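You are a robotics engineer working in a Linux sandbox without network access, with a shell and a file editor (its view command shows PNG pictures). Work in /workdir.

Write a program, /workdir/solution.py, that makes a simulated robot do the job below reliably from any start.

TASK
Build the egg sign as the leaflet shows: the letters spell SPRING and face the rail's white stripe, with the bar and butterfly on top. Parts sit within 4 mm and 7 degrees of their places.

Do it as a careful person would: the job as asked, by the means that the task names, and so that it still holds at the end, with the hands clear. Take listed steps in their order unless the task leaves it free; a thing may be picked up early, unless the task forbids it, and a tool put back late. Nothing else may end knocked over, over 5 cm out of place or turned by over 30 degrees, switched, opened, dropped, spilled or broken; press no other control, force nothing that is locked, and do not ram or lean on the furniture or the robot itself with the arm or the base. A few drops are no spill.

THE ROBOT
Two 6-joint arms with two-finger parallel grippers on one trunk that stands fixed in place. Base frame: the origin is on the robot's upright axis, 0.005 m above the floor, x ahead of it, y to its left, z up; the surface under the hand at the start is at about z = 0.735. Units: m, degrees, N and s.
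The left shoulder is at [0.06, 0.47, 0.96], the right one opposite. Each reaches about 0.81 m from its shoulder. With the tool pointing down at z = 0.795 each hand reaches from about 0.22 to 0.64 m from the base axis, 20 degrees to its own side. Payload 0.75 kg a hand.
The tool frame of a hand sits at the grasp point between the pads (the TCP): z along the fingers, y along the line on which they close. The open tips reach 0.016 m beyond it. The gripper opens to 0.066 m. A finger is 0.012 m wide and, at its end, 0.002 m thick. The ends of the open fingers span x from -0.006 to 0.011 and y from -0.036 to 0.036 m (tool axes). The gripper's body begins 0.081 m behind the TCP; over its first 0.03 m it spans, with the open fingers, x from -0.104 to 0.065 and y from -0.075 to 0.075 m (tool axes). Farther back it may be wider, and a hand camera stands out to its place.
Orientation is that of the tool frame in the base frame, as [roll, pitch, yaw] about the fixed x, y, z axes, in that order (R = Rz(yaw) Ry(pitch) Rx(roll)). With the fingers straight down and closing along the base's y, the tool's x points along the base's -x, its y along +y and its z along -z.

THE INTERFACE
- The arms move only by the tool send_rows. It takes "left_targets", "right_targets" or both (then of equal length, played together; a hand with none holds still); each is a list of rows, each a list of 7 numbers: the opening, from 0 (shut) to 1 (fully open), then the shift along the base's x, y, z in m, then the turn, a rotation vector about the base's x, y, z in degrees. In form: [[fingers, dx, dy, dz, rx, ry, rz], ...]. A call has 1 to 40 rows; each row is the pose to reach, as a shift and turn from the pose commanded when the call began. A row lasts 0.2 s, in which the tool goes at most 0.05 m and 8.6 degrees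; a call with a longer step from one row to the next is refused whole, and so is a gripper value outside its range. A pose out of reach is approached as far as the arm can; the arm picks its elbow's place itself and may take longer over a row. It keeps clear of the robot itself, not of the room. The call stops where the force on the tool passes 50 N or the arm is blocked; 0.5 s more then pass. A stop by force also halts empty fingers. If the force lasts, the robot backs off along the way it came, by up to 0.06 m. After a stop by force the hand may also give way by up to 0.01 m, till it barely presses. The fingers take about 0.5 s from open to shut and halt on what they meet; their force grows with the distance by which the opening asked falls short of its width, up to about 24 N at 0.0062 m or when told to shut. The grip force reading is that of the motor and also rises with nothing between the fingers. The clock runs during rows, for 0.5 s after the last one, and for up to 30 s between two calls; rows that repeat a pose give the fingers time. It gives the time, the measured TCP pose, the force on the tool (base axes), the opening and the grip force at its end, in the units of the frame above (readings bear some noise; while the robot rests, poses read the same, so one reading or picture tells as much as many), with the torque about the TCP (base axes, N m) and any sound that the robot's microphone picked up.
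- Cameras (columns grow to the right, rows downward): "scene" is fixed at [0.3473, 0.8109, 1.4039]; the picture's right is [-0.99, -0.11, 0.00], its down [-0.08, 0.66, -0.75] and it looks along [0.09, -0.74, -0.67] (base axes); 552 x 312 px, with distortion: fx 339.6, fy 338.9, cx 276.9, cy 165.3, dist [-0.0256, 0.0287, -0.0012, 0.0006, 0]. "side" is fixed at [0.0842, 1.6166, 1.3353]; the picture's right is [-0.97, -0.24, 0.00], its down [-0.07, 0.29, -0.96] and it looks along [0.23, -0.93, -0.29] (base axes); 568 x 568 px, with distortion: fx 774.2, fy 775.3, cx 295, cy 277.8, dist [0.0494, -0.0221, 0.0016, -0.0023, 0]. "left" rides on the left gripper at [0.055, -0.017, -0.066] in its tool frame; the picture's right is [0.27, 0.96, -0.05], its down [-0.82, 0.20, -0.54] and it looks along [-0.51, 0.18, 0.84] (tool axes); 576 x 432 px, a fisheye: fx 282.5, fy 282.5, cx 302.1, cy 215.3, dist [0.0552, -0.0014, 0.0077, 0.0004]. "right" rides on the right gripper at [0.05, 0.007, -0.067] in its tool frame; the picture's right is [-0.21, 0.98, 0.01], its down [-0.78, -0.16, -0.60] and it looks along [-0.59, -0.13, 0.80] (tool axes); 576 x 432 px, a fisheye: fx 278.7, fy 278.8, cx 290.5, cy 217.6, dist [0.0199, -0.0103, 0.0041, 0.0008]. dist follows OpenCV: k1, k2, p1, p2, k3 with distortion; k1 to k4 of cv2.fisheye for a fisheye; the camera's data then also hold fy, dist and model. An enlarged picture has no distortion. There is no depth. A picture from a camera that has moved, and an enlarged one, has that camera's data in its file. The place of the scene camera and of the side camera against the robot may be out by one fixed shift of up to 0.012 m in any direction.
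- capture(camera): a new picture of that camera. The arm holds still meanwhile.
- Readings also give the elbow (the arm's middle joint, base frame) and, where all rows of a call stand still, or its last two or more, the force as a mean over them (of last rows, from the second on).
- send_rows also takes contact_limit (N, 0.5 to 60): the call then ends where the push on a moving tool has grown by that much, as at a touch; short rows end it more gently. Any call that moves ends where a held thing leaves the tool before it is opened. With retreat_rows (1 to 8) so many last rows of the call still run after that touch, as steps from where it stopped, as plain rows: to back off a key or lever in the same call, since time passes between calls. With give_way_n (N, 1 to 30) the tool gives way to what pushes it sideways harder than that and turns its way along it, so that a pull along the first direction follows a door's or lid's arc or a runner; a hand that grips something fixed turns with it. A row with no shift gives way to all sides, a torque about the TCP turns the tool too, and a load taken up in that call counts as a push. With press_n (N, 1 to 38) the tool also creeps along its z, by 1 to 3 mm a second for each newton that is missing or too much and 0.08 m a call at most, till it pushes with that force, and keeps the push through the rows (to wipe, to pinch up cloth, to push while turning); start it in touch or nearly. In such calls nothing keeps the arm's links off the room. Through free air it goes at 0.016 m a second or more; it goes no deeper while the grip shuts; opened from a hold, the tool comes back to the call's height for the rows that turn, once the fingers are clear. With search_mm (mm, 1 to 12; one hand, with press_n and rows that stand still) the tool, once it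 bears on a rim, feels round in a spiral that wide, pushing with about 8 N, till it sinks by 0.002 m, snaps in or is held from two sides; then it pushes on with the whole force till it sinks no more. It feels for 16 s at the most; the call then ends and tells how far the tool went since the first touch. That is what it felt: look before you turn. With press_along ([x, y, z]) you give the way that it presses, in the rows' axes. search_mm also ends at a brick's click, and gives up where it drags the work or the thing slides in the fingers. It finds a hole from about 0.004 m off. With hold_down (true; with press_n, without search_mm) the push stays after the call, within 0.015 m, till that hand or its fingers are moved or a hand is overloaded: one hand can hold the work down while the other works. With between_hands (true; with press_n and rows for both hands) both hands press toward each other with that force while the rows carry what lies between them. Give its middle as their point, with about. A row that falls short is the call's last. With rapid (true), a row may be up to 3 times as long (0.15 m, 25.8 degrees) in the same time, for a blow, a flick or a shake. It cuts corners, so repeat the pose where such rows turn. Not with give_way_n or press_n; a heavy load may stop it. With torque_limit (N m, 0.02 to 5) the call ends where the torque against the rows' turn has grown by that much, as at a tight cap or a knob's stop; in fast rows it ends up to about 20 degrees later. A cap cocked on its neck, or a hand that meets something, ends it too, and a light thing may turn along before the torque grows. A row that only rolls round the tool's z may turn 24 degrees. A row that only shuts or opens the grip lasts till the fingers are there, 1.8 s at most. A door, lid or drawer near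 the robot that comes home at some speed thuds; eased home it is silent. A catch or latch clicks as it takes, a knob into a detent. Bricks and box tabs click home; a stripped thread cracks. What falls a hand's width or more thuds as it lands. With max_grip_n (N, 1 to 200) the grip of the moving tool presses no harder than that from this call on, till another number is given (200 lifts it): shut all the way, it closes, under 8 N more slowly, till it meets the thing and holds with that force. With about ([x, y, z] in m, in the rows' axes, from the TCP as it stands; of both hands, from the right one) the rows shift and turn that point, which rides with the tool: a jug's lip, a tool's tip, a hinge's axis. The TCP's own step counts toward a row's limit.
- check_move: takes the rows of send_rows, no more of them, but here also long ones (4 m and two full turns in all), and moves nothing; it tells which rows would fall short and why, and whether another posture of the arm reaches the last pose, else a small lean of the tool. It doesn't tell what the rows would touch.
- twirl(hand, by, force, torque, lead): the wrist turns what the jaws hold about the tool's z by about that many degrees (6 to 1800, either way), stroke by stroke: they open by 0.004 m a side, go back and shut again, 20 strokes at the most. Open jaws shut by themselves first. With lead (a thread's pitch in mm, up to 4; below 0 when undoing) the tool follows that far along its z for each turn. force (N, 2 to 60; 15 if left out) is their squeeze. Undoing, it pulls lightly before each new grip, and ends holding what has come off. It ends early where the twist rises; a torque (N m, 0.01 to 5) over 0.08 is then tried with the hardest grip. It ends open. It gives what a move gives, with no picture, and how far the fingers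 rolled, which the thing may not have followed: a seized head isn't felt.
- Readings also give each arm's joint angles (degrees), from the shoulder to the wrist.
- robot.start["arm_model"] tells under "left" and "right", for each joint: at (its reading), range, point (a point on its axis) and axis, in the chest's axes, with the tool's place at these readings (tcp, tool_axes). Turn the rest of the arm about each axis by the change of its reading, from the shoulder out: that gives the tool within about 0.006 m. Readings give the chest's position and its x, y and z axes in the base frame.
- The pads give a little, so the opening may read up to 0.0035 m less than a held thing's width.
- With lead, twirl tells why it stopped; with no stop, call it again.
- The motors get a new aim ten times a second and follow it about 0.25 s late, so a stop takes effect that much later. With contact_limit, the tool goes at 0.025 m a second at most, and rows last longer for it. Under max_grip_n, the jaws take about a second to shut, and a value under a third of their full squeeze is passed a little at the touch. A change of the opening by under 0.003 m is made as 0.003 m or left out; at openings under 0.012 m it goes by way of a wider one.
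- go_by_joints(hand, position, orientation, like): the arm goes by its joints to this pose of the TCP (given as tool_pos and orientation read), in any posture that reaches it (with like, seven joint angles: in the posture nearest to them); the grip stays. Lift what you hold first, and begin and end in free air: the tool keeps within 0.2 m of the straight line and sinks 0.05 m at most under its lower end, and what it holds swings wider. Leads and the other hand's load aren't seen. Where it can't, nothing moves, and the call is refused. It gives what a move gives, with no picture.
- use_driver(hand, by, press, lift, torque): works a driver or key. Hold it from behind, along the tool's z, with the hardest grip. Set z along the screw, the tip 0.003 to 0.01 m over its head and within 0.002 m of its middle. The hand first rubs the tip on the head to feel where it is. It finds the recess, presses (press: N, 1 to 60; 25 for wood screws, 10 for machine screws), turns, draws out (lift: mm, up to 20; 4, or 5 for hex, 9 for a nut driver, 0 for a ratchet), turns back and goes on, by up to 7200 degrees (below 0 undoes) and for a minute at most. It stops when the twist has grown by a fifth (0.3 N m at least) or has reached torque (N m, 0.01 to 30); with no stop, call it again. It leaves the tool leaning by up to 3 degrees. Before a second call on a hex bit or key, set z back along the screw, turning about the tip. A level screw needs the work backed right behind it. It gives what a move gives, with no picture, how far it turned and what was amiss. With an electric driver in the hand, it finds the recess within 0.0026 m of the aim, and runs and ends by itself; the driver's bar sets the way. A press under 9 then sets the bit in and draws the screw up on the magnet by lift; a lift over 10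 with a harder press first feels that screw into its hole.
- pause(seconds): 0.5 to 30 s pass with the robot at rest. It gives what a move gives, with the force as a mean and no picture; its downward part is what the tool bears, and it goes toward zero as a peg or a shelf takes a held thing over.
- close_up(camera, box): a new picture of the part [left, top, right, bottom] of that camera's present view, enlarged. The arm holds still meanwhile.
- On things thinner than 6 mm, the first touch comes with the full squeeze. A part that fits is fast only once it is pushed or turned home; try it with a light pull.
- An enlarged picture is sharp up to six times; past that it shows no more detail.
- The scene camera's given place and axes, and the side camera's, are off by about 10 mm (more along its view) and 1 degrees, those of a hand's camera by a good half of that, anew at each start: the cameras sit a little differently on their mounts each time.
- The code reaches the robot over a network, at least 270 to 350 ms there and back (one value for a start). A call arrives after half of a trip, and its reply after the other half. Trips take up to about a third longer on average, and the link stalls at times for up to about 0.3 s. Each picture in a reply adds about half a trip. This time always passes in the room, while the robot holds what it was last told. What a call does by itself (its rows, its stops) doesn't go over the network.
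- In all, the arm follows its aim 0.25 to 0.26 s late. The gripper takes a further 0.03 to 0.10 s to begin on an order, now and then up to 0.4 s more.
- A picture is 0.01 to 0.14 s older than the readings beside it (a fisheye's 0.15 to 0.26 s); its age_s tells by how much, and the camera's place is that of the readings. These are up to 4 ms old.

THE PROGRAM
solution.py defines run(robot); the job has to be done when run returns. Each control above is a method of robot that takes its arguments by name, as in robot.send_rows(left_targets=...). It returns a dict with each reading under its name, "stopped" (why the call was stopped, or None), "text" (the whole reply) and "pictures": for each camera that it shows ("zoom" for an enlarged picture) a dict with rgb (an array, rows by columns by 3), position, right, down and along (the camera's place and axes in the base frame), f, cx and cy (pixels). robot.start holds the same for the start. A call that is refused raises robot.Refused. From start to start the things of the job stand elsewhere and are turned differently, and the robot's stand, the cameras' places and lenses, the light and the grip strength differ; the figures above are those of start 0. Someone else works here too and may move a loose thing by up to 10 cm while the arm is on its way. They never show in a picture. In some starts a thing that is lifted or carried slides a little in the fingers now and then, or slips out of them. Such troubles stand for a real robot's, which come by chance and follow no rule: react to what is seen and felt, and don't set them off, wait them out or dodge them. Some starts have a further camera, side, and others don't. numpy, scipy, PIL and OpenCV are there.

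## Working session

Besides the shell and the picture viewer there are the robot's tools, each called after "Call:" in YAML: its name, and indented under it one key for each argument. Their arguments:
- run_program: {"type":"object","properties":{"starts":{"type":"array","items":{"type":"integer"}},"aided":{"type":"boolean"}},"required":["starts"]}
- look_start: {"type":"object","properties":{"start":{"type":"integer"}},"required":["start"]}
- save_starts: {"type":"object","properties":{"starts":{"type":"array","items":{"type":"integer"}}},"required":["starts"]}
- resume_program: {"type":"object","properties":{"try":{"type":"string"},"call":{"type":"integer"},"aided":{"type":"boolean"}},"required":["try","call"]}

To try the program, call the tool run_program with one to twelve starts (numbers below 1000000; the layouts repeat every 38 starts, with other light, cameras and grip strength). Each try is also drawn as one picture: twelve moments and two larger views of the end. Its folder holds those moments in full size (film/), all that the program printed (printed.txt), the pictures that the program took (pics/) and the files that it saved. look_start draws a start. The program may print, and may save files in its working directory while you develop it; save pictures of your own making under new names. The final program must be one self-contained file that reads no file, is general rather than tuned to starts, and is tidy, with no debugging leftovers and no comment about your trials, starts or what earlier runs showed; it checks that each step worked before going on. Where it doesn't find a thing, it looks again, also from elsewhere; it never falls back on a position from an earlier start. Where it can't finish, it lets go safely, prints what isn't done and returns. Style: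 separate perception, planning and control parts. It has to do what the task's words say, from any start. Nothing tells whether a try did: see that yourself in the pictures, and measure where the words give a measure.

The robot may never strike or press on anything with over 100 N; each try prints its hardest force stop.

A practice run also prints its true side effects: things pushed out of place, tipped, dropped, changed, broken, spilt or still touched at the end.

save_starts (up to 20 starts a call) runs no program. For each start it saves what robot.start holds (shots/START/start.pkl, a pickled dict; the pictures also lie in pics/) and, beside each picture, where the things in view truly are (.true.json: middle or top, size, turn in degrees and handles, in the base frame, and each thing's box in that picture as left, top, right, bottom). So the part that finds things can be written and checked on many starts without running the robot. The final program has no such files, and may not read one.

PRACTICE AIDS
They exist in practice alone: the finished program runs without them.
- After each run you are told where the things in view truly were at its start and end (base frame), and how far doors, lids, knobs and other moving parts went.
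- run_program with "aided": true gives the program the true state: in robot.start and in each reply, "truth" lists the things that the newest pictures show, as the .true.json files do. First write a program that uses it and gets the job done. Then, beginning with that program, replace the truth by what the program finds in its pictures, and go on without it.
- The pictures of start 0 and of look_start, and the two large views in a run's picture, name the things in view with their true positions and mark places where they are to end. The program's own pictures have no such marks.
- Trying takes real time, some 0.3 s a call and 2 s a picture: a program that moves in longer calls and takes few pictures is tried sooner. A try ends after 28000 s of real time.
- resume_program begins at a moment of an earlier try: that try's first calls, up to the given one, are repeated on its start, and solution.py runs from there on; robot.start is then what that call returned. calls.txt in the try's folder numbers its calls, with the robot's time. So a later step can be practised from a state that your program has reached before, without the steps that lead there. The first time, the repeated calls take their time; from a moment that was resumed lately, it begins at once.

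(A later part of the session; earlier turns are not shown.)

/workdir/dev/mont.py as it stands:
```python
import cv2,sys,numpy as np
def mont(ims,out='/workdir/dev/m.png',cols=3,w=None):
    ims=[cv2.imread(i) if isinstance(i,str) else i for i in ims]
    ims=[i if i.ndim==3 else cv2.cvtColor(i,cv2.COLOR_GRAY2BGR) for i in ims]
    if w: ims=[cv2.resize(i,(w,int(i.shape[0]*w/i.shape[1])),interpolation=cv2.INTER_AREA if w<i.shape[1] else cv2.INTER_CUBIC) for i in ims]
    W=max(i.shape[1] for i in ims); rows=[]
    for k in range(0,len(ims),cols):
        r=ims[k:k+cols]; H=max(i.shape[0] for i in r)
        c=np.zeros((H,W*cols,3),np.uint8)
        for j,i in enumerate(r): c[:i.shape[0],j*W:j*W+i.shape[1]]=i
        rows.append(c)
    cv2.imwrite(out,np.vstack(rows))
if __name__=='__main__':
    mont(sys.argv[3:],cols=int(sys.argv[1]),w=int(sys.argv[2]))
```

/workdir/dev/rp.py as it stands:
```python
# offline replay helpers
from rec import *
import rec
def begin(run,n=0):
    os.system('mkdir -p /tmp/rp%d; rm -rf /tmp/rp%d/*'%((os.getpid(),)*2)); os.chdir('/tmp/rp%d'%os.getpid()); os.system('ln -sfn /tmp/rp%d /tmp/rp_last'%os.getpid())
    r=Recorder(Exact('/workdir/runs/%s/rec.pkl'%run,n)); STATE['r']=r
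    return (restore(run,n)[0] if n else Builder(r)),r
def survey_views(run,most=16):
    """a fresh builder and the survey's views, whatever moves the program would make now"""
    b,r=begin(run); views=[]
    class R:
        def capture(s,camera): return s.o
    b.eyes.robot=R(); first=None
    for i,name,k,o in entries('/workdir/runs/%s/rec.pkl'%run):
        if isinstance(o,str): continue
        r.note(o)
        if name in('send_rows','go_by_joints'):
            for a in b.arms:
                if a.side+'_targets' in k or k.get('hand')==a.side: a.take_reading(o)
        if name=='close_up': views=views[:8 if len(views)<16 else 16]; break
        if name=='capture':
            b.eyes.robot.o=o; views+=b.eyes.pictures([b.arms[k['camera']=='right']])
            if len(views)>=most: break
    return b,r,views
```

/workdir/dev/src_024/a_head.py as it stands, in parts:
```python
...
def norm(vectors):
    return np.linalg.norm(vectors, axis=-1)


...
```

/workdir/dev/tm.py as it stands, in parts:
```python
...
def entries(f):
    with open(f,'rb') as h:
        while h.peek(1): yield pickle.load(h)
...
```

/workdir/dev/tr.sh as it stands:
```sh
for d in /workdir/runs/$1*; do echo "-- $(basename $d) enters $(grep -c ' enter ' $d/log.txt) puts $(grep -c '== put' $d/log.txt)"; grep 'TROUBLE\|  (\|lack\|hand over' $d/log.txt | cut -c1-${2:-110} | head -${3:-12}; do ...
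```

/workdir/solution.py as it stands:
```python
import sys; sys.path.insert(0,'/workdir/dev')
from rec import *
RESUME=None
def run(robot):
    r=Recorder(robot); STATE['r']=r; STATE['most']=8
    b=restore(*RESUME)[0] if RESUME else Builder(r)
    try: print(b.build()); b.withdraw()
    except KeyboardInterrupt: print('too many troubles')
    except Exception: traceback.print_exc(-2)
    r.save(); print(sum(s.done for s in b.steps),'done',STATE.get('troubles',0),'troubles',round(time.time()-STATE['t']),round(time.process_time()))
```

Call:
run_program:
  starts: [128,147,162,165,167,168,169,170,171,172,173,175]
  aided: true

```text
start 128: the program ran to its end; ended at 887 s after 518 calls; force stops 0; side effects: none; picture: runs/026_start128/film.png
truly, at the start (base frame, m): slotted sign rail middle [0.522, -0.035, 0.753], turned -49.0 degrees; top bar middle [0.469, 0.316, 0.761], turned -176.0 degrees; wooden butterfly middle [0.595, 0.223, 0.787], turned -94.0 degrees; beaded spindle middle [0.418, 0.237, 0.811], turned 147.0 degrees; beaded spindle middle [0.502, 0.23, 0.811], turned 29.0 degrees; letter egg middle [0.351, -0.415, 0.784], turned 64.0 degrees; letter egg middle [0.482, -0.402, 0.784], turned 64.0 degrees; letter egg middle [0.452, -0.464, 0.784], turned -116.0 degrees; letter egg middle [0.412, -0.29, 0.784], turned -116.0 degrees; letter egg middle [0.381, -0.353, 0.784], turned 64.0 degrees; letter egg middle [0.513, -0.34, 0.784], turned 64.0 degrees; letter board middle [0.44, -0.381, 0.753], turned -116.0 degrees; spindle board middle [0.523, 0.262, 0.756], turned -94.0 degrees
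truly, at the end (base frame, m): slotted sign rail middle [0.403, -0.012, 0.753], turned -48.0 degrees; top bar middle [0.403, -0.013, 0.854], turned 132.0 degrees; wooden butterfly middle [0.403, -0.013, 0.878], turned -48.0 degrees; beaded spindle middle [0.305, 0.096, 0.807], turned -166.0 degrees; beaded spindle middle [0.501, -0.121, 0.807], turned 46.0 degrees; letter egg middle [0.329, 0.069, 0.785], turned -46.0 degrees; letter egg middle [0.359, 0.037, 0.785], turned -48.0 degrees; letter egg middle [0.388, 0.004, 0.785], turned -49.0 degrees; letter egg middle [0.417, -0.029, 0.785], turned -48.0 degrees; letter egg middle [0.447, -0.061, 0.785], turned -47.0 degrees; letter egg middle [0.477, -0.094, 0.785], turned -48.0 degrees; letter board middle [0.44, -0.382, 0.753], turned -116.0 degrees; spray bottle middle [0.588, 0.484, 0.876], turned -154.0 degrees
True
10 done 0 troubles 1107 103

start 147: the program ran to its end; ended at 1364 s after 833 calls; force stops 0; side effects: none; picture: runs/026_start147/film.png
truly, at the start (base frame, m): slotted sign rail middle [0.473, 0.112, 0.747], turned 76.0 degrees; top bar middle [0.668, 0.432, 0.749], turned -98.0 degrees; wooden butterfly middle [0.614, 0.384, 0.786], turned -86.0 degrees; beaded spindle middle [0.41, 0.378, 0.814], turned -129.0 degrees; beaded spindle middle [0.507, 0.381, 0.814], turned -51.0 degrees; letter egg middle [0.651, -0.263, 0.782], turned -72.0 degrees; letter egg middle [0.479, -0.152, 0.782], turned 108.0 degrees; letter egg middle [0.503, -0.228, 0.782], turned 108.0 degrees; letter egg middle [0.626, -0.187, 0.782], turned -72.0 degrees; letter egg middle [0.528, -0.303, 0.782], turned -72.0 degrees; letter egg middle [0.601, -0.112, 0.782], turned -72.0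 degrees; letter board middle [0.575, -0.204, 0.747], turned -72.0 degrees; spindle board middle [0.527, 0.419, 0.75], turned -88.0 degrees
truly, at the end (base frame, m): slotted sign rail middle [0.42, 0.094, 0.747], turned 86.0 degrees; top bar middle [0.42, 0.093, 0.863], turned 86.0 degrees; wooden butterfly middle [0.421, 0.093, 0.891], turned -94.0 degrees; beaded spindle middle [0.432, 0.261, 0.808], turned 46.0 degrees; beaded spindle middle [0.408, -0.074, 0.808], turned -53.0 degrees; letter egg middle [0.411, -0.033, 0.783], turned 86.0 degrees; letter egg middle [0.415, 0.018, 0.783], turned 86.0 degrees; letter egg middle [0.418, 0.069, 0.783], turned 86.0 degrees; letter egg middle [0.422, 0.118, 0.783], turned 86.0 degrees; letter egg middle [0.426, 0.169, 0.783], turned 86.0 degrees; letter egg middle [0.429, 0.219, 0.783], turned 86.0 degrees; spray bottle middle [0.486, 0.627, 0.868], turned 171.0 degrees
True
10 done 3 troubles 1571 138

start 162: the program ran to its end; ended at 1026 s after 600 calls; force stops 0; side effects: none; picture: runs/026_start162/film.png
truly, at the start (base frame, m): slotted sign rail middle [0.527, -0.054, 0.761], turned -172.0 degrees; top bar middle [0.501, 0.26, 0.77], turned 174.0 degrees; wooden butterfly middle [0.628, 0.183, 0.795], turned 87.0 degrees; beaded spindle middle [0.453, 0.192, 0.819], turned 99.0 degrees; beaded spindle middle [0.536, 0.187, 0.819], turned -33.0 degrees; letter egg middle [0.331, -0.408, 0.791], turned 72.0 degrees; letter egg middle [0.35, -0.342, 0.791], turned 74.0 degrees; letter egg middle [0.438, -0.438, 0.791], turned -106.0 degrees; letter egg middle [0.369, -0.276, 0.791], turned -106.0 degrees; letter egg middle [0.457, -0.372, 0.791], turned 74.0 degrees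; letter egg middle [0.476, -0.306, 0.791], turned -108.0 degrees; letter board middle [0.412, -0.36, 0.761], turned -106.0 degrees; spray bottle middle [0.677, -0.378, 0.884], turned -16.0 degrees; spindle board middle [0.556, 0.219, 0.764], turned -93.0 degrees
truly, at the end (base frame, m): slotted sign rail middle [0.373, -0.014, 0.761], turned -114.0 degrees; top bar middle [0.374, -0.014, 0.861], turned -114.0 degrees; wooden butterfly middle [0.374, -0.013, 0.885], turned 67.0 degrees; beaded spindle middle [0.315, -0.147, 0.814], turned 111.0 degrees; beaded spindle middle [0.432, 0.118, 0.814], turned -55.0 degrees; letter egg middle [0.417, 0.085, 0.792], turned -112.0 degrees; letter egg middle [0.4, 0.045, 0.792], turned -114.0 degrees; letter egg middle [0.382, 0.005, 0.792], turned -114.0 degrees; letter egg middle [0.365, -0.034, 0.792], turned -114.0 degrees; letter egg middle [0.347, -0.074, 0.792], turned -114.0 degrees; letter egg middle [0.33, -0.114, 0.792], turned -114.0 degrees; letter board middle [0.411, -0.361, 0.761], turned -106.0 degrees
True
10 done 1 troubles 1230 136

start 165: the program ran to its end; ended at 839 s after 515 calls; force stops 0; side effects: none; picture: runs/026_start165/film.png
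truly, at the start (base frame, m): slotted sign rail middle [0.499, -0.011, 0.746], turned -50.0 degrees; top bar middle [0.533, 0.352, 0.753], turned -164.0 degrees; wooden butterfly middle [0.622, 0.28, 0.781], turned 91.0 degrees; beaded spindle middle [0.443, 0.277, 0.805], turned -77.0 degrees; beaded spindle middle [0.528, 0.278, 0.805], turned -21.0 degrees; letter egg middle [0.47, -0.404, 0.777], turned -93.0 degrees; letter egg middle [0.474, -0.334, 0.777], turned -93.0 degrees; letter egg middle [0.478, -0.264, 0.777], turned -93.0 degrees; letter egg middle [0.357, -0.398, 0.777], turned 87.0 degrees; letter egg middle [0.361, -0.328, 0.777], turned 87.0 degrees; letter egg middle [0.364, -0.258, 0.777], turned 87.0 degrees; letter board middle [0.427, -0.332, 0.746], turned -93.0 degrees; spray bottle middle [0.692, -0.325, 0.869], turned 139.0 degrees; spindle board middle [0.546, 0.312, 0.749], turned -89.0 degrees
truly, at the end (base frame, m): slotted sign rail middle [0.402, -0.027, 0.746], turned -59.0 degrees; top bar middle [0.403, -0.027, 0.848], turned 122.0 degrees; wooden butterfly middle [0.404, -0.027, 0.872], turned 122.0 degrees; beaded spindle middle [0.325, 0.099, 0.8], turned -45.0 degrees; beaded spindle middle [0.479, -0.153, 0.8], turned -9.0 degrees; letter egg middle [0.344, 0.068, 0.778], turned -59.0 degrees; letter egg middle [0.367, 0.031, 0.778], turned -59.0 degrees; letter egg middle [0.391, -0.007, 0.778], turned -59.0 degrees; letter egg middle [0.414, -0.046, 0.778], turned -59.0 degrees; letter egg middle [0.437, -0.083, 0.778], turned -59.0 degrees; letter egg middle [0.46, -0.121, 0.778], turned -59.0 degrees; letter board middle [0.425, -0.331, 0.746], turned -94.0 degrees
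True
10 done 0 troubles 1049 95

start 167: the program ran to its end; ended at 962 s after 576 calls; force stops 0; side effects: none; picture: runs/026_start167/film.png
truly, at the start (base frame, m): slotted sign rail middle [0.478, 0.07, 0.759], turned -13.0 degrees; top bar middle [0.463, 0.42, 0.769], turned -169.0 degrees; wooden butterfly middle [0.556, 0.358, 0.797], turned -90.0 degrees; beaded spindle middle [0.358, 0.358, 0.823], turned -174.0 degrees; beaded spindle middle [0.452, 0.358, 0.823], turned 50.0 degrees; letter egg middle [0.479, -0.276, 0.793], turned -92.0 degrees; letter egg middle [0.354, -0.276, 0.793], turned 90.0 degrees; letter egg middle [0.355, -0.122, 0.793], turned 90.0 degrees; letter egg middle [0.354, -0.199, 0.793], turned -90.0 degrees; letter egg middle [0.48, -0.122, 0.793], turned 90.0 degrees; letter egg middle [0.479, -0.199, 0.793], turned -93.0 degrees; letter board middle [0.427, -0.199, 0.758], turned -90.0 degrees; spindle board middle [0.472, 0.394, 0.761], turned -90.0 degrees
truly, at the end (base frame, m): slotted sign rail middle [0.441, -0.026, 0.759], turned 0.0 degrees; top bar middle [0.441, -0.026, 0.871], turned 0.0 degrees; wooden butterfly middle [0.441, -0.026, 0.898], turned 180.0 degrees; beaded spindle middle [0.278, -0.026, 0.818], turned -83.0 degrees; beaded spindle middle [0.603, -0.026, 0.818], turned 65.0 degrees; letter egg middle [0.318, -0.026, 0.794], turned -1.0 degrees; letter egg middle [0.367, -0.026, 0.794], turned -1.0 degrees; letter egg middle [0.416, -0.027, 0.794], turned 0.0 degrees; letter egg middle [0.465, -0.026, 0.794], turned -1.0 degrees; letter egg middle [0.514, -0.026, 0.794], turned 0.0 degrees; letter egg middle [0.563, -0.026, 0.794], turned -1.0 degrees; spindle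 board middle [0.472, 0.394, 0.761], turned -90.0 degrees
True
10 done 0 troubles 1172 101

start 168: the program ran to its end; ended at 874 s after 313 calls; force stops 0; side effects: none; picture: runs/026_start168/film.png
truly, at the start (base frame, m): slotted sign rail middle [0.391, 0.058, 0.751], turned -73.0 degrees; top bar middle [0.433, 0.393, 0.755], turned -15.0 degrees; wooden butterfly middle [0.512, 0.276, 0.786], turned 94.0 degrees; beaded spindle middle [0.328, 0.282, 0.811], turned 50.0 degrees; beaded spindle middle [0.416, 0.279, 0.811], turned 161.0 degrees; letter egg middle [0.406, -0.299, 0.783], turned 101.0 degrees; letter egg middle [0.507, -0.207, 0.783], turned -79.0 degrees; letter egg middle [0.42, -0.37, 0.783], turned 101.0 degrees; letter egg middle [0.52, -0.277, 0.783], turned 101.0 degrees; letter egg middle [0.393, -0.229, 0.783], turned -79.0 degrees; letter egg middle [0.534, -0.348, 0.783], turned 101.0 degrees; letter board middle [0.473, -0.286, 0.751], turned -79.0 degrees; spindle board middle [0.436, 0.312, 0.754], turned -92.0 degrees; spray bottle middle [0.589, -0.559, 0.873], turned 48.0 degrees
truly, at the end (base frame, m): slotted sign rail middle [0.391, 0.058, 0.751], turned -73.0 degrees; top bar middle [0.433, 0.393, 0.755], turned -15.0 degrees; wooden butterfly middle [0.512, 0.276, 0.786], turned 94.0 degrees; beaded spindle middle [0.328, 0.282, 0.811], turned 50.0 degrees; beaded spindle middle [0.416, 0.279, 0.811], turned 161.0 degrees; letter egg middle [0.296, -0.097, 0.759], turned 159.0 degrees; letter egg middle [0.506, -0.207, 0.783], turned -79.0 degrees; letter egg middle [0.42, -0.37, 0.783], turned 101.0 degrees; letter egg middle [0.52, -0.277, 0.783], turned 101.0 degrees; letter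 egg middle [0.392, -0.229, 0.783], turned -79.0 degrees; letter egg middle [0.534, -0.348, 0.783], turned 101.0 degrees; spindle board middle [0.436, 0.312, 0.754], turned -92.0 degrees; letter board middle [0.473, -0.287, 0.751], turned -79.0 degrees
too many troubles
0 done 9 troubles 883 195

start 169: the program ran to its end; ended at 943 s after 527 calls; force stops 0; side effects: none; picture: runs/026_start169/film.png
truly, at the start (base frame, m): slotted sign rail middle [0.478, 0.015, 0.744], turned -29.0 degrees; top bar middle [0.397, 0.306, 0.746], turned 101.0 degrees; wooden butterfly middle [0.441, 0.333, 0.778], turned -86.0 degrees; beaded spindle middle [0.265, 0.31, 0.802], turned -75.0 degrees; beaded spindle middle [0.348, 0.321, 0.802], turned -116.0 degrees; letter egg middle [0.454, -0.262, 0.774], turned 120.0 degrees; letter egg middle [0.323, -0.251, 0.774], turned -63.0 degrees; letter egg middle [0.423, -0.201, 0.774], turned 117.0 degrees; letter egg middle [0.354, -0.313, 0.774], turned -63.0 degrees; letter egg middle [0.485, -0.324, 0.774], turned -63.0 degrees; letter egg middle [0.385, -0.374, 0.774], turned 117.0 degrees; letter board middle [0.413, -0.283, 0.743], turned -63.0 degrees; spindle board middle [0.363, 0.356, 0.746], turned -82.0 degrees
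truly, at the end (base frame, m): slotted sign rail middle [0.422, -0.021, 0.744], turned -38.0 degrees; top bar middle [0.422, -0.022, 0.844], turned -37.0 degrees; wooden butterfly middle [0.422, -0.021, 0.868], turned -37.0 degrees; beaded spindle middle [0.537, -0.11, 0.797], turned 57.0 degrees; beaded spindle middle [0.307, 0.067, 0.797], turned -72.0 degrees; letter egg middle [0.335, 0.046, 0.775], turned -37.0 degrees; letter egg middle [0.369, 0.019, 0.775], turned -38.0 degrees; letter egg middle [0.405, -0.008, 0.775], turned -38.0 degrees; letter egg middle [0.439, -0.035, 0.775], turned -38.0 degrees; letter egg middle [0.474, -0.061, 0.775], turned -38.0 degrees; letter egg middle [0.508, -0.088, 0.775], turned -38.0 degrees; spindle board middle [0.362, 0.355, 0.746], turned -82.0 degrees; spray bottle middle [0.569, -0.549, 0.867], turned -85.0 degrees; letter board middle [0.411, -0.284, 0.743], turned -63.0 degrees
True
10 done 0 troubles 1151 103

start 170: the program ran to its end; ended at 1004 s after 564 calls; force stops 0; side effects: none; picture: runs/026_start170/film.png
truly, at the start (base frame, m): slotted sign rail middle [0.511, 0.111, 0.758], turned -118.0 degrees; top bar middle [0.502, 0.425, 0.768], turned -136.0 degrees; wooden butterfly middle [0.612, 0.404, 0.794], turned -54.0 degrees; beaded spindle middle [0.461, 0.294, 0.819], turned 172.0 degrees; beaded spindle middle [0.532, 0.346, 0.819], turned 121.0 degrees; letter egg middle [0.559, -0.16, 0.79], turned -77.0 degrees; letter egg middle [0.48, -0.33, 0.79], turned 104.0 degrees; letter egg middle [0.444, -0.189, 0.79], turned 104.0 degrees; letter egg middle [0.462, -0.259, 0.79], turned 104.0 degrees; letter egg middle [0.594, -0.302, 0.79], turned -76.0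 degrees; letter egg middle [0.577, -0.231, 0.79], turned 104.0 degrees; letter board middle [0.529, -0.243, 0.757], turned -76.0 degrees
truly, at the end (base frame, m): slotted sign rail middle [0.419, 0.04, 0.758], turned -98.0 degrees; top bar middle [0.42, 0.04, 0.864], turned -98.0 degrees; wooden butterfly middle [0.42, 0.04, 0.889], turned -98.0 degrees; beaded spindle middle [0.442, 0.192, 0.814], turned 128.0 degrees; beaded spindle middle [0.397, -0.112, 0.814], turned 91.0 degrees; letter egg middle [0.437, 0.154, 0.791], turned -98.0 degrees; letter egg middle [0.429, 0.109, 0.791], turned -99.0 degrees; letter egg middle [0.423, 0.063, 0.791], turned -99.0 degrees; letter egg middle [0.416, 0.018, 0.791], turned -99.0 degrees; letter egg middle [0.409, -0.028, 0.791], turned -99.0 degrees; letter egg middle [0.403, -0.074, 0.791], turned -99.0 degrees; spray bottle middle [0.514, -0.534, 0.88], turned -53.0 degrees
True
10 done 0 troubles 1178 109

start 171: the program ran to its end; ended at 1045 s after 604 calls; force stops 0; side effects: none; picture: runs/026_start171/film.png
truly, at the start (base frame, m): slotted sign rail middle [0.581, 0.01, 0.76], turned -42.0 degrees; top bar middle [0.556, 0.34, 0.77], turned -1.0 degrees; wooden butterfly middle [0.649, 0.262, 0.798], turned 93.0 degrees; beaded spindle middle [0.451, 0.265, 0.824], turned -72.0 degrees; beaded spindle middle [0.545, 0.263, 0.824], turned -103.0 degrees; letter egg middle [0.61, -0.423, 0.794], turned 89.0 degrees; letter egg middle [0.487, -0.268, 0.794], turned 89.0 degrees; letter egg middle [0.486, -0.344, 0.794], turned -91.0 degrees; letter egg middle [0.612, -0.269, 0.794], turned 92.0 degrees; letter egg middle [0.485, -0.421, 0.794], turned 93.0 degrees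; letter egg middle [0.611, -0.346, 0.794], turned -91.0 degrees; spray bottle middle [0.519, 0.535, 0.881], turned -34.0 degrees; letter board middle [0.559, -0.346, 0.759], turned -91.0 degrees
truly, at the end (base frame, m): slotted sign rail middle [0.417, -0.028, 0.76], turned -89.0 degrees; top bar middle [0.417, -0.029, 0.872], turned -89.0 degrees; wooden butterfly middle [0.417, -0.029, 0.899], turned 91.0 degrees; beaded spindle middle [0.42, -0.19, 0.819], turned -43.0 degrees; beaded spindle middle [0.414, 0.134, 0.819], turned 77.0 degrees; letter egg middle [0.419, -0.15, 0.795], turned 91.0 degrees; letter egg middle [0.418, -0.101, 0.795], turned 91.0 degrees; letter egg middle [0.417, -0.052, 0.795], turned 90.0 degrees; letter egg middle [0.417, -0.003, 0.795], turned 90.0 degrees; letter egg middle [0.416, 0.045, 0.795], turned 91.0 degrees; letter egg middle [0.415, 0.095, 0.795], turned 91.0 degrees; spray bottle middle [0.519, 0.535, 0.881], turned -34.0 degrees
True
10 done 1 troubles 1268 118

start 172: the program ran to its end; ended at 893 s after 524 calls; force stops 0; side effects: none; picture: runs/026_start172/film.png
truly, at the start (base frame, m): slotted sign rail middle [0.568, -0.058, 0.757], turned -180.0 degrees; top bar middle [0.452, 0.34, 0.763], turned 14.0 degrees; wooden butterfly middle [0.563, 0.305, 0.792], turned -61.0 degrees; beaded spindle middle [0.401, 0.217, 0.817], turned 177.0 degrees; beaded spindle middle [0.478, 0.259, 0.817], turned -23.0 degrees; letter egg middle [0.564, -0.333, 0.788], turned 109.0 degrees; letter egg middle [0.454, -0.371, 0.788], turned 109.0 degrees; letter egg middle [0.407, -0.235, 0.788], turned 110.0 degrees; letter egg middle [0.517, -0.197, 0.788], turned 109.0 degrees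; letter egg middle [0.541, -0.265, 0.788], turned 109.0 degrees; letter egg middle [0.431, -0.303, 0.788], turned 109.0 degrees; letter board middle [0.495, -0.281, 0.756], turned -71.0 degrees; spindle board middle [0.478, 0.298, 0.759], turned -61.0 degrees
truly, at the end (base frame, m): slotted sign rail middle [0.39, -0.025, 0.757], turned -101.0 degrees; top bar middle [0.39, -0.026, 0.861], turned 79.0 degrees; wooden butterfly middle [0.39, -0.026, 0.886], turned -101.0 degrees; beaded spindle middle [0.419, 0.123, 0.812], turned 137.0 degrees; beaded spindle middle [0.362, -0.173, 0.812], turned -29.0 degrees; letter egg middle [0.411, 0.087, 0.789], turned -101.0 degrees; letter egg middle [0.403, 0.042, 0.789], turned -101.0 degrees; letter egg middle [0.394, -0.002, 0.789], turned -101.0 degrees; letter egg middle [0.386, -0.048, 0.789], turned -101.0 degrees; letter egg middle [0.377, -0.092, 0.789], turned -101.0 degrees; letter egg middle [0.368, -0.136, 0.789], turned -101.0 degrees; spray bottle middle [0.549, 0.575, 0.879], turned -102.0 degrees
True
10 done 0 troubles 1082 110

start 173: the program ran to its end; ended at 1045 s after 597 calls; force stops 0; side effects: none; picture: runs/026_start173/film.png
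truly, at the start (base frame, m): slotted sign rail middle [0.553, 0.151, 0.751], turned 179.0 degrees; top bar middle [0.498, 0.373, 0.758], turned 26.0 degrees; wooden butterfly middle [0.612, 0.304, 0.789], turned 97.0 degrees; beaded spindle middle [0.411, 0.279, 0.817], turned -143.0 degrees; beaded spindle middle [0.506, 0.291, 0.817], turned -46.0 degrees; letter egg middle [0.609, -0.355, 0.785], turned -86.0 degrees; letter egg middle [0.603, -0.276, 0.785], turned 94.0 degrees; letter egg middle [0.598, -0.197, 0.785], turned -86.0 degrees; letter egg middle [0.47, -0.206, 0.785], turned -86.0 degrees; letter egg middle [0.481, -0.364, 0.785], turned -86.0 degrees; letter egg middle [0.476, -0.285, 0.785], turned 94.0 degrees; spindle board middle [0.523, 0.331, 0.753], turned -83.0 degrees; letter board middle [0.55, -0.28, 0.75], turned -86.0 degrees
truly, at the end (base frame, m): slotted sign rail middle [0.433, 0.033, 0.751], turned -104.0 degrees; top bar middle [0.433, 0.033, 0.866], turned -104.0 degrees; wooden butterfly middle [0.434, 0.033, 0.893], turned 77.0 degrees; beaded spindle middle [0.474, 0.195, 0.811], turned -164.0 degrees; beaded spindle middle [0.393, -0.129, 0.811], turned -19.0 degrees; letter egg middle [0.463, 0.155, 0.786], turned -104.0 degrees; letter egg middle [0.452, 0.106, 0.786], turned -104.0 degrees; letter egg middle [0.439, 0.058, 0.786], turned -103.0 degrees; letter egg middle [0.427, 0.009, 0.786], turned -103.0 degrees; letter egg middle [0.416, -0.04, 0.786], turned -105.0 degrees; letter egg middle [0.403, -0.088, 0.786], turned -105.0 degrees; spray bottle middle [0.506, 0.633, 0.872], turned -114.0 degrees
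True
10 done 0 troubles 1253 125

start 175: the program ran to its end; ended at 947 s after 541 calls; force stops 0; side effects: none; picture: runs/026_start175/film.png
truly, at the start (base frame, m): slotted sign rail middle [0.549, 0.056, 0.755], turned -9.0 degrees; top bar middle [0.515, 0.316, 0.765], turned 173.0 degrees; wooden butterfly middle [0.584, 0.25, 0.791], turned 82.0 degrees; beaded spindle middle [0.397, 0.277, 0.817], turned -106.0 degrees; beaded spindle middle [0.486, 0.264, 0.817], turned -166.0 degrees; letter egg middle [0.534, -0.278, 0.787], turned 115.0 degrees; letter egg middle [0.457, -0.395, 0.787], turned 115.0 degrees; letter egg middle [0.395, -0.262, 0.787], turned 115.0 degrees; letter egg middle [0.503, -0.211, 0.787], turned -65.0 degrees; letter egg middle [0.426, -0.328, 0.787], turned -65.0 degrees; letter egg middle [0.566, -0.345, 0.787], turned 115.0 degrees; letter board middle [0.489, -0.299, 0.755], turned -65.0 degrees; spindle board middle [0.51, 0.296, 0.758], turned -98.0 degrees
truly, at the end (base frame, m): slotted sign rail middle [0.375, -0.011, 0.755], turned -85.0 degrees; top bar middle [0.375, -0.011, 0.862], turned -85.0 degrees; wooden butterfly middle [0.376, -0.012, 0.888], turned 95.0 degrees; beaded spindle middle [0.361, 0.143, 0.812], turned -93.0 degrees; beaded spindle middle [0.389, -0.166, 0.812], turned -151.0 degrees; letter egg middle [0.365, 0.105, 0.788], turned -85.0 degrees; letter egg middle [0.369, 0.058, 0.788], turned -85.0 degrees; letter egg middle [0.372, 0.011, 0.788], turned -85.0 degrees; letter egg middle [0.377, -0.035, 0.788], turned -85.0 degrees; letter egg middle [0.381, -0.082, 0.788], turned -85.0 degrees; letter egg middle [0.385, -0.128, 0.788], turned -85.0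 degrees
True
10 done 2 troubles 1100 99
```

```bash
cd /workdir && cp dev/sol_024.py solution.py && sh dev/tr.sh 026; grep -v 'scores' runs/026_start168/log.txt | sed -n 8,70p | cut -c1-150
```

```text
-- 026_start128 enters 10 puts 10
#65   (true: slotted sign rail moved [-113.   25.    0.])
-- 026_start147 enters 26 puts 16
#108   (true: slotted sign rail moved [-53. -15.   0.])
#306 TROUBLE the egg I or its seat has moved
#308 == hand over egg I cost=5.993
#378 == hand over egg N cost=5.93
#484 TROUBLE the egg G did not find its way in
#530 TROUBLE the egg G did not find its way in
#573 == hand over egg G cost=5.93
-- 026_start162 enters 18 puts 11
#68   (true: slotted sign rail moved [-152.   39.    0.])
#126 TROUBLE the egg S did not find its way in
-- 026_start165 enters 11 puts 10
#51   (true: slotted sign rail moved [-92. -13.   0.])
-- 026_start167 enters 12 puts 10
#52   (true: slotted sign rail moved [-26. -69.   0.])
#74   (true: slotted sign rail moved [ -5. -13.   0.])
#220   (true: slotted sign rail moved [ -6. -14.   0.])
-- 026_start168 enters 0 puts 4
#60 TROUBLE lost sight of the egg S
#67 TROUBLE lost sight of the egg S
#74 TROUBLE lost sight of the egg S
#81 TROUBLE lost sight of the egg S
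#142 TROUBLE the egg S cannot be found
#181 TROUBLE the egg S cannot be found
#220 TROUBLE the egg S cannot be found
#259 TROUBLE the egg S cannot be found
-- 026_start169 enters 13 puts 10
#52   (true: slotted sign rail moved [-51. -32.   0.])
-- 026_start170 enters 11 puts 11
#62   (true: slotted sign rail moved [-93. -70.   0.])
-- 026_start171 enters 15 puts 12
#52   (true: slotted sign rail moved [-155.  -39.    0.])
#565 TROUBLE the butterfly did not find its way in
-- 026_start172 enters 11 puts 10
#56   (true: slotted sign rail moved [-175.   36.    0.])
-- 026_start173 enters 13 puts 12
#52   (true: slotted sign rail moved [-119. -118.    0.])
-- 026_start175 enters 10 puts 10
#56   (true: slotted sign rail moved [-45. -10.   0.])
#60 TROUBLE the left arm was stopped: stopped in row 12 (left hand): the held thing left the tool; the command
#64 TROUBLE the rail has moved
#80   (true: slotted sign rail moved [-130.  -54.    0.])
#37 chose body=letter board share=0.9874 found=True
#37 chose body=spindle board share=0.939 found=True
#37 chose body=bar share=0.8749 found=True
#37 DONE rai 1,-4,-3/-1 | let -2,-5,-3/-0 | spi 2,-3,-3/-0 | bar 3,-3,-3/-1 tilt 3/3 74s
#40 == take egg S side=right cost=1.889 grasp=17
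#50 grip 1.0,0.8,-0.3/-0.0,0.1,-0.1 op24.1 F2,3,-2
#51 shut op7.6 F1,2,1 width=0.007742
#53 lifted op7.6 F-2,-2,1
#53 == put egg S cost=0.01624 home=True
#60 chose body=egg S share=0.73 found=False
#60 look lost=['egg S']
#60 TROUBLE lost sight of the egg S
#61 == put egg S cost=0.01009 home=True
#67 chose body=egg S share=0.73 found=False
#67 look lost=['egg S']
#67 TROUBLE lost sight of the egg S
#68 == put egg S cost=0.009485 home=True
#74 chose body=egg S share=0.73 found=False
#74 look lost=['egg S']
#74 TROUBLE lost sight of the egg S
#75 == put egg S cost=0.009068 home=True
#81 chose body=egg S share=0.73 found=False
#81 look lost=['egg S']
#81 TROUBLE lost sight of the egg S
#82 == lay down egg S
#92 calibrate good=1 errors=[-1.1  0.5 -0.1  1.1 -1.1 -1.9]
#95 calibrate good=2 errors=[-1.2  0.5 -0.2  1.4 -0.9 -1.8]
#97 calibrate good=3 errors=[-1.2  0.5 -0.2  1.4 -1.  -1.9]
#100 calibrate good=1 errors=[ 0.3  0.3  0.3 -2.5  1.1 -0.3]
#102 calibrate good=2 errors=[ 0.3  0.3  0.3 -2.4  1.  -0.2]
#104 calibrate good=3 errors=[ 0.3  0.3  0.3 -2.5  1.1 -0.3]
#108 chose body=egg S share=0.78 found=False
#108 chose body=egg S share=0.78 found=False
#108 chose body=egg S share=0.78 found=False
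#108 chose body=egg S share=0.78 found=False
#108 chose body=egg S share=0.78 found=False
#108 chose body=egg S share=0.78 found=False
#108 chose body=egg S share=0.78 found=False
#108 chose body=egg S share=0.78 found=False
#108 chose body=egg S share=0.75 found=False
#110 chose body=egg S share=0.78 found=False
#110 chose body=egg S share=0.78 found=False
#110 chose body=egg S share=0.78 found=False
#110 chose body=egg S share=0.78 found=False
#110 chose body=egg S share=0.78 found=False
#110 chose body=egg S share=0.78 found=False
#110 chose body=egg S share=0.78 found=False
#110 chose body=egg S share=0.78 found=False
#110 chose body=egg S share=0.75 found=False
#112 chose body=egg S share=0.78 found=False
#112 chose body=egg S share=0.78 found=False
#112 chose body=egg S share=0.78 found=False
#112 chose body=egg S share=0.78 found=False
#112 chose body=egg S share=0.78 found=False
#112 chose body=egg S share=0.78 found=False
#112 chose body=egg S share=0.78 found=False
#112 chose body=egg S share=0.78 found=False
#112 chose body=egg S share=0.75 found=False
#114 chose body=egg S share=0.78 found=False
#114 chose body=egg S share=0.78 found=False
#114 chose body=egg S share=0.78 found=False
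#114 chose body=egg S share=0.78 found=False
#114 chose body=egg S share=0.78 found=False
```

```bash
cd /workdir && grep scores runs/026_start168/log.txt | sed -n 1,22p; cd runs/026_start168/ov; ls | head -40 | tr '\n' ' '; python /workdir/dev/mont.py 4 480 039.jpg 040.jpg 043.jpg 046.jpg 057.jpg 058.jpg 059.jpg 060.jpg
```

```text
#14 scores rai=100/90
#16 scores rai=100/84
#18 scores rai=97/35
#21 scores rai=100/48
#30 scores rai=99/83
#32 scores rai=100/49
#34 scores rai=100/42
#37 scores rai=100/8
#40 scores rai=100/15 let=93/490 egg=97/71
#43 scores let=98/203 egg=89/28
#46 scores let=96/477 egg=87/94
#60 scores rai=96/371 let=98/59 egg=9/215 spi=92/310 bar=96/71
#67 scores rai=97/375 let=94/60 egg=11/207 spi=93/288 bar=93/71
#74 scores rai=97/373 let=98/54 egg=10/228 spi=91/276 bar=94/76
#81 scores rai=97/373 let=98/53 egg=9/205 spi=91/294 bar=98/70
#106 scores rai=100/43 let=91/90 spi=96/11
#108 scores rai=100/43 let=92/90 spi=96/11
#110 scores rai=100/85 let=99/83 spi=91/54 bar=89/6
#112 scores rai=100/49 let=97/112 spi=100/4
#114 scores rai=100/35 let=99/117 spi=86/65 bar=72/27
#117 scores rai=100/8 let=98/113
#119 scores rai=100/90 let=95/40 spi=87/131 bar=85/44
014.jpg 016.jpg 018.jpg 021.jpg 030.jpg 032.jpg 034.jpg 037.jpg 039.jpg 040.jpg 043.jpg 045.jpg 046.jpg 057.jpg 058.jpg 059.jpg 060.jpg 064.jpg 065.jpg 066.jpg 067.jpg 071.jpg 072.jpg 073.jpg 074.jpg 078.jpg 079.jpg 080.jpg 081.jpg 
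```

View /workdir/dev/m.png

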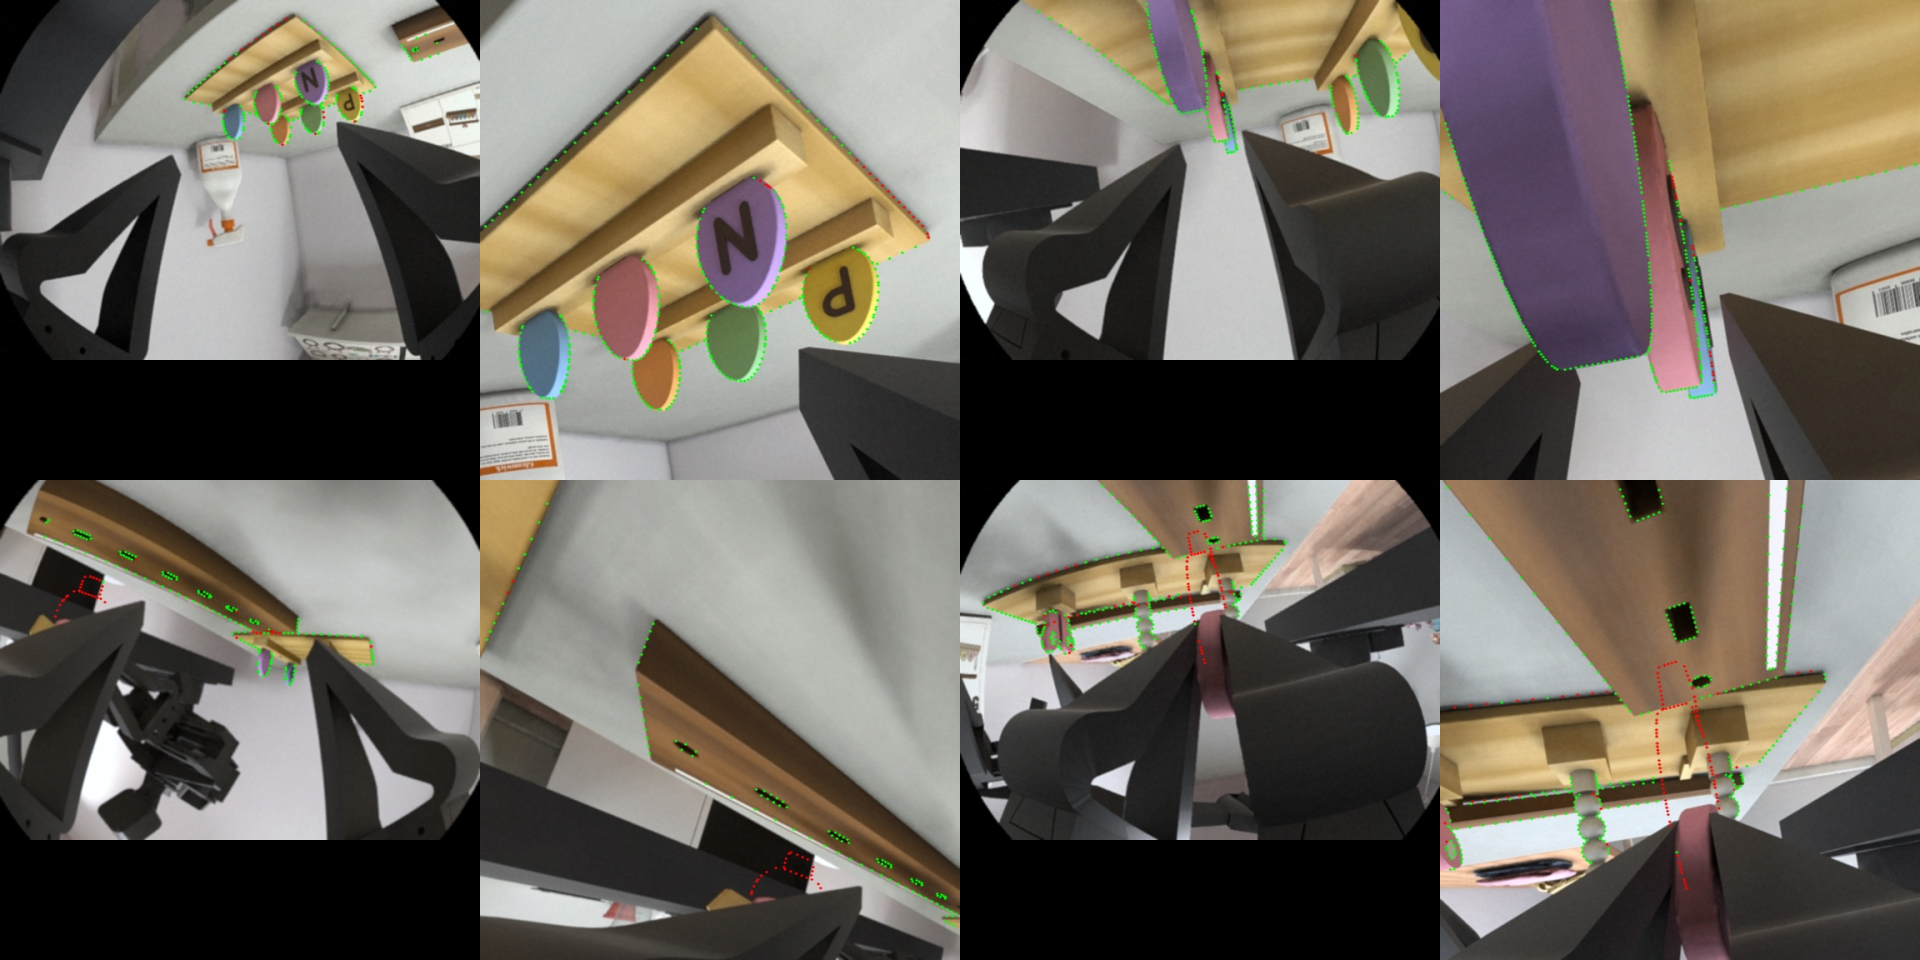

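```bash
cd /workdir/dev && cat > t20.py <<'EOF'
from rp import *
run,a,b,name=sys.argv[1],int(sys.argv[2]),int(sys.argv[3]),sys.argv[4]; side=sys.argv[5]
for i,n,k,o in entries('/workdir/runs/%s/rec.pkl'%run):
    if a<=i<=b and not isinstance(o,str):
        if side+'_tool_pos' in o: p=np.array(o[side+'_tool_pos']); ori=o[side+'_orientation']
        T=[t for t in o.get('truth') or [] if t['name']==name]
        t=min(T,key=lambda t:norm(p-t['centre'])) if T else None
        print(i,n,list(k)[0][:5],len(list(k.values())[0]),o.get('clock'),p,ori,o.get(side+'_opening'),o.get(side+'_finger_force'),t and (t['centre'],t['yaw'],t['tilt']),o.get('stopped') or '')
    if i>b: break
EOF
python t20.py 026_start168 46 68 'letter egg' right; python t20.py 026_start175 50 64 'slotted sign rail' left; grep -v scores ../runs/026_start175/log.txt | sed -n 11,26p | cut -c1-250
```

```text
#41 chose body=spindle board share=0.9636 found=True
#41 chose body=bar share=0.8605 found=True
#41 DONE rai 0,-3,-3/180 | let -2,-3,-4/-0 | spi 0,-5,-4/-1 | bar 1,-4,-2/-1 tilt 1/0 92s
#44 == slide -180.0,-80.0,0.0/-0.0,-0.0,-70.0 side=left
#54 grip -1.3,2.6,-9.4/0.4,0.5,0.2 op38.2 F-7,3,13
#55 shut op33.4 F-4,2,12 width=0.03318
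#56   (true: slotted sign rail moved [-45. -10.   0.])
#60 TROUBLE the left arm was stopped: stopped in row 12 (left hand): the held thing left the tool; the commanded pose is now the measured one
#60 == slide -120.0,-40.0,0.0/-0.0,0.0,-40.0 side=left
#64 chose body=rail share=1 found=True
#64 TROUBLE the rail has moved
#65 == slide -140.0,-60.0,0.0/-0.0,0.0,-70.0 side=left
#78 grip 2.5,0.2,1.6/-0.3,-0.4,-0.0 op38.2 F2,-3,3
#79 shut op33.4 F2,-5,3 width=0.03315
#80   (true: slotted sign rail moved [-130.  -54.    0.])
#80 slid -6.7,-5.8,0.6/-0.1,-0.3,-1.5 op33.6 F2,-1,0Traceback (most recent call last):
  File "/workdir/dev/t20.py", line 7, in <module>
    t=min(T,key=lambda t:norm(p-t['centre'])) if T else None
      ~~~^^^^^^^^^^^^^^^^^^^^^^^^^^^^^^^^^^^^
  File "/workdir/dev/t20.py", line 7, in <lambda>
    t=min(T,key=lambda t:norm(p-t['centre'])) if T else None
                              ^
NameError: name 'p' is not defined. Did you mean: 'np'?
Traceback (most recent call last):
  File "/workdir/dev/t20.py", line 7, in <module>
    t=min(T,key=lambda t:norm(p-t['centre'])) if T else None
      ~~~^^^^^^^^^^^^^^^^^^^^^^^^^^^^^^^^^^^^
  File "/workdir/dev/t20.py", line 7, in <lambda>
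    t=min(T,key=lambda t:norm(p-t['centre'])) if T else None
                              ^
NameError: name 'p' is not defined. Did you mean: 'np'?
```

```bash
cd /workdir/dev && python t20.py 026_start168 49 62 'letter egg' right; python t20.py 026_start175 52 58 'slotted sign rail' left; cat tm.py
```

```text
49 send_rows right 3 113.0 [ 0.394 -0.273  0.806] [-179.9, 52.6, 99.8] 0.0241 0.1 ([0.406, -0.299, 0.783], 101.0, 0) 
50 send_rows right 7 115.3 [ 0.394 -0.283  0.8  ] [179.6, 52.4, 99.7] 0.0241 0.0 ([0.406, -0.299, 0.783], 101.0, 0) 
51 send_rows right 3 116.9 [ 0.394 -0.283  0.8  ] [179.4, 52.2, 99.7] 0.0076 32.9 ([0.406, -0.3, 0.783], 102.0, 0) 
52 send_rows right 10 119.8 [ 0.393 -0.285  0.819] [179.6, 52.3, 99.9] 0.0076 33.3 ([0.404, -0.302, 0.802], 102.0, 0) 
53 send_rows right 8 122.2 [ 0.387 -0.247  0.845] [179.6, 52.4, 100.0] 0.0076 33.4 ([0.397, -0.265, 0.828], 102.0, 0) 
54 send_rows right 36 130.4 [0.344 0.008 0.841] [155.5, 1.8, -137.9] 0.0076 33.7 ([0.349, 0.019, 0.819], -140.0, 25) 
55 send_rows right 18 134.8 [0.377 0.127 0.859] [178.9, 57.6, -77.3] 0.0076 32.7 ([0.366, 0.149, 0.851], -73.0, 68) 
56 send_rows left_ 25 140.7 [0.377 0.126 0.858] [178.5, 57.3, -77.7] 0.0076 33.0 ([0.366, 0.149, 0.849], -74.0, 68) 
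57 capture camer 4 None [0.377 0.126 0.858] [178.5, 57.3, -77.7] None None ([0.366, 0.149, 0.849], -74.0, 68) 
58 close_up camer 4 None [0.377 0.126 0.858] [178.5, 57.3, -77.7] None None ([0.366, 0.149, 0.849], -74.0, 68) 
59 capture camer 5 None [0.377 0.126 0.858] [178.5, 57.3, -77.7] None None ([0.366, 0.149, 0.849], -74.0, 68) 
60 close_up camer 5 None [0.377 0.126 0.858] [178.5, 57.3, -77.7] None None ([0.366, 0.149, 0.849], -74.0, 68) 
61 send_rows right 3 148.9 [0.377 0.126 0.858] [178.5, 57.3, -77.7] 0.0076 33.1 ([0.366, 0.149, 0.849], -74.0, 68) 
62 send_rows right 3 150.4 [0.375 0.125 0.858] [179.2, 57.2, -76.6] 0.0076 33.3 ([0.364, 0.148, 0.85], -72.0, 68) 
52 send_rows left_ 7 131.0 [0.534 0.074 0.784] [179.9, 15.9, 171.5] 0.0382 0.8 ([0.55, 0.055, 0.755], -9.0, 0) 
53 send_rows left_ 3 132.4 [0.535 0.074 0.784] [-179.9, 16.1, 171.5] 0.0382 0.2 ([0.551, 0.054, 0.755], -9.0, 0) 
54 send_rows left_ 3 133.9 [0.535 0.074 0.784] [-179.9, 16.1, 171.7] 0.0382 0.6 ([0.551, 0.054, 0.755], -9.0, 0) 
55 send_rows left_ 3 135.6 [0.536 0.075 0.784] [-179.9, 16.2, 172.2] 0.0334 22.8 ([0.551, 0.053, 0.755], -9.0, 0) 
56 send_rows left_ 26 139.1 [0.482 0.05  0.787] [179.1, 17.3, 140.9] 0.0 17.2 ([0.506, 0.043, 0.755], -18.0, 0) stopped in row 12 (left hand): the held thing left the tool; the commanded pose is now the measured one
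57 send_rows left_ 2 140.6 [0.483 0.05  0.787] [179.4, 17.4, 141.0] 0.0 17.2 ([0.506, 0.043, 0.755], -18.0, 0) 
58 send_rows left_ 3 142.2 [0.483 0.051 0.787] [179.3, 17.1, 141.2] 0.0379 0.0 ([0.506, 0.043, 0.755], -18.0, 0) 
# true moves of things in a run
import sys,pickle,numpy as np
def entries(f):
    with open(f,'rb') as h:
        while h.peek(1): yield pickle.load(h)
for run in sys.argv[2:]:
    last={}; print('--',run)
    for i,name,k,o in entries('/workdir/runs/%s/rec.pkl'%run):
        if isinstance(o,str): continue
        for t in o.get('truth') or []:
            if sys.argv[1] not in t['name']: continue
            c=np.array(t['centre']); p=last.get(t['name'])
            if p is None or np.linalg.norm(c-p)>.004:
                if c[2]<.78: print(i,name,t['name'],c.round(3),t['yaw'],t.get('tilt'))
                last[t['name']]=c
```

```bash
cd /workdir && f(){ grep -v 'scores\|chose' runs/$1/log.txt | awk -v a=$2 -v b=$3 '{n=substr($1,2)+0} n>=a&&n<=b' | cut -c1-130; }; f 026_start162 72 160; f 026_start171 500 595
```

```text
#74 == take egg S side=right cost=0.1975 grasp=9
#84 grip -0.2,-0.0,-0.6/-0.1,0.1,-0.2 op23.5 F0,0,1
#85 shut op7.2 F-0,2,4 width=0.007432
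#87 lifted op7.2 F-1,-1,-2
#87 == put egg S cost=0 home=True
#95   tips at=[[15.1, -1.1, 49.9]] angle=2.543
#100   tips at=[[-1.5, 0.8, 20.0]] angle=1.811
#102 enter 0.5,-1.7,-0.0/-0.4,0.1,-0.3 op7.2 F-0,-3,12
#108   tips at=[[1.8, -0.4, 16.8]] angle=0.3229
#110 enter -1.2,-0.4,1.0/-0.2,0.0,0.0 op7.2 F-2,-6,7
#116   tips at=[[1.2, -1.5, 16.2]] angle=0.6457
#118 enter -0.1,-1.2,-0.1/-0.3,-0.0,-0.1 op7.2 F-3,-5,6
#124   tips at=[[0.1, 0.8, 17.6]] angle=0.3437
#125 enter 0.3,-1.7,0.1/-0.3,0.1,-0.1 op7.2 F-4,-5,7
#126 TROUBLE the egg S did not find its way in
#128 == put egg S cost=0 home=True
#134   tips at=[[15.2, -0.0, 51.8]] angle=1.752
#139   tips at=[[-0.2, 0.6, 18.0]] angle=1.311
#140 enter 0.1,-1.6,-0.3/-0.3,0.3,-0.2 op7.2 F-2,-5,6
#146   tips at=[[0.8, 0.1, 17.5]] angle=0.3077
#147 enter -1.5,-0.4,0.9/-0.2,0.1,0.1 op7.2 F-1,-4,6
#153   tips at=[[-0.9, -0.1, 18.9]] angle=0.5007
#155 enter -0.3,1.5,6.2/0.3,0.1,-0.2 op7.2 F-0,-0,2
#159   tips at=[[0.5, 1.6, 6.6]] angle=1.439
#160 home -0.9,0.4,-1.4/-0.2,0.1,0.0 op7.2 F-3,-3,6
#504   tips at=[[-0.2, 0.3, 1.0], [-0.2, -0.9, 1.0]] angle=0.2462
#513   tips at=[[-0.1, 0.6, 0.8], [-0.1, 0.2, 0.8]] angle=0.3438
#513 DONE rai 5,6,-3/-179 | bar 6,6,-2/1 tilt 0/0 1069s
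#513 == take butterfly side=left cost=0.8804 grasp=4
#524 grip -1.2,-1.0,-1.6/0.0,0.1,-0.1 op23.7 F8,-1,-1
#525 shut op8.2 F8,-1,0 width=0.008309
#527 lifted op8.2 F6,-0,-2
#527 == put butterfly cost=0 home=True
#533   tips at=[[-18.8, 1.0, 45.3]] angle=1.051
#538   tips at=[[1.4, 1.6, 15.7]] angle=0.4792
#540 enter -3.2,1.3,0.1/0.5,0.5,-0.1 op8.0 F-0,0,4
#546   tips at=[[-0.7, -0.8, 15.4]] angle=0.4278
#547 enter -0.2,3.6,-0.1/0.7,0.3,-0.1 op8.0 F1,-0,6
#553   tips at=[[-2.0, -1.1, 17.6]] angle=0.6519
#555 enter -2.1,2.0,0.4/0.6,0.3,-0.0 op8.0 F-0,-0,6
#561   tips at=[[2.0, 0.1, 15.8]] angle=0.4953
#564 enter 0.3,2.5,0.4/0.4,0.1,-0.0 op8.0 F-0,0,4
#565 TROUBLE the butterfly did not find its way in
#567 == put butterfly cost=0 home=True
#573   tips at=[[-19.4, -0.7, 45.9]] angle=0.7778
#578   tips at=[[1.4, -0.6, 16.0]] angle=0.2107
#580 enter -0.9,0.9,4.6/0.2,0.1,0.1 op8.0 F-0,0,0
#584   tips at=[[0.6, 0.2, 5.6]] angle=0.587
#585 home -1.1,0.5,0.2/0.2,0.2,0.1 op8.0 F2,0,2
#589   tips at=[[0.5, 0.3, 0.2]] angle=0.624
```

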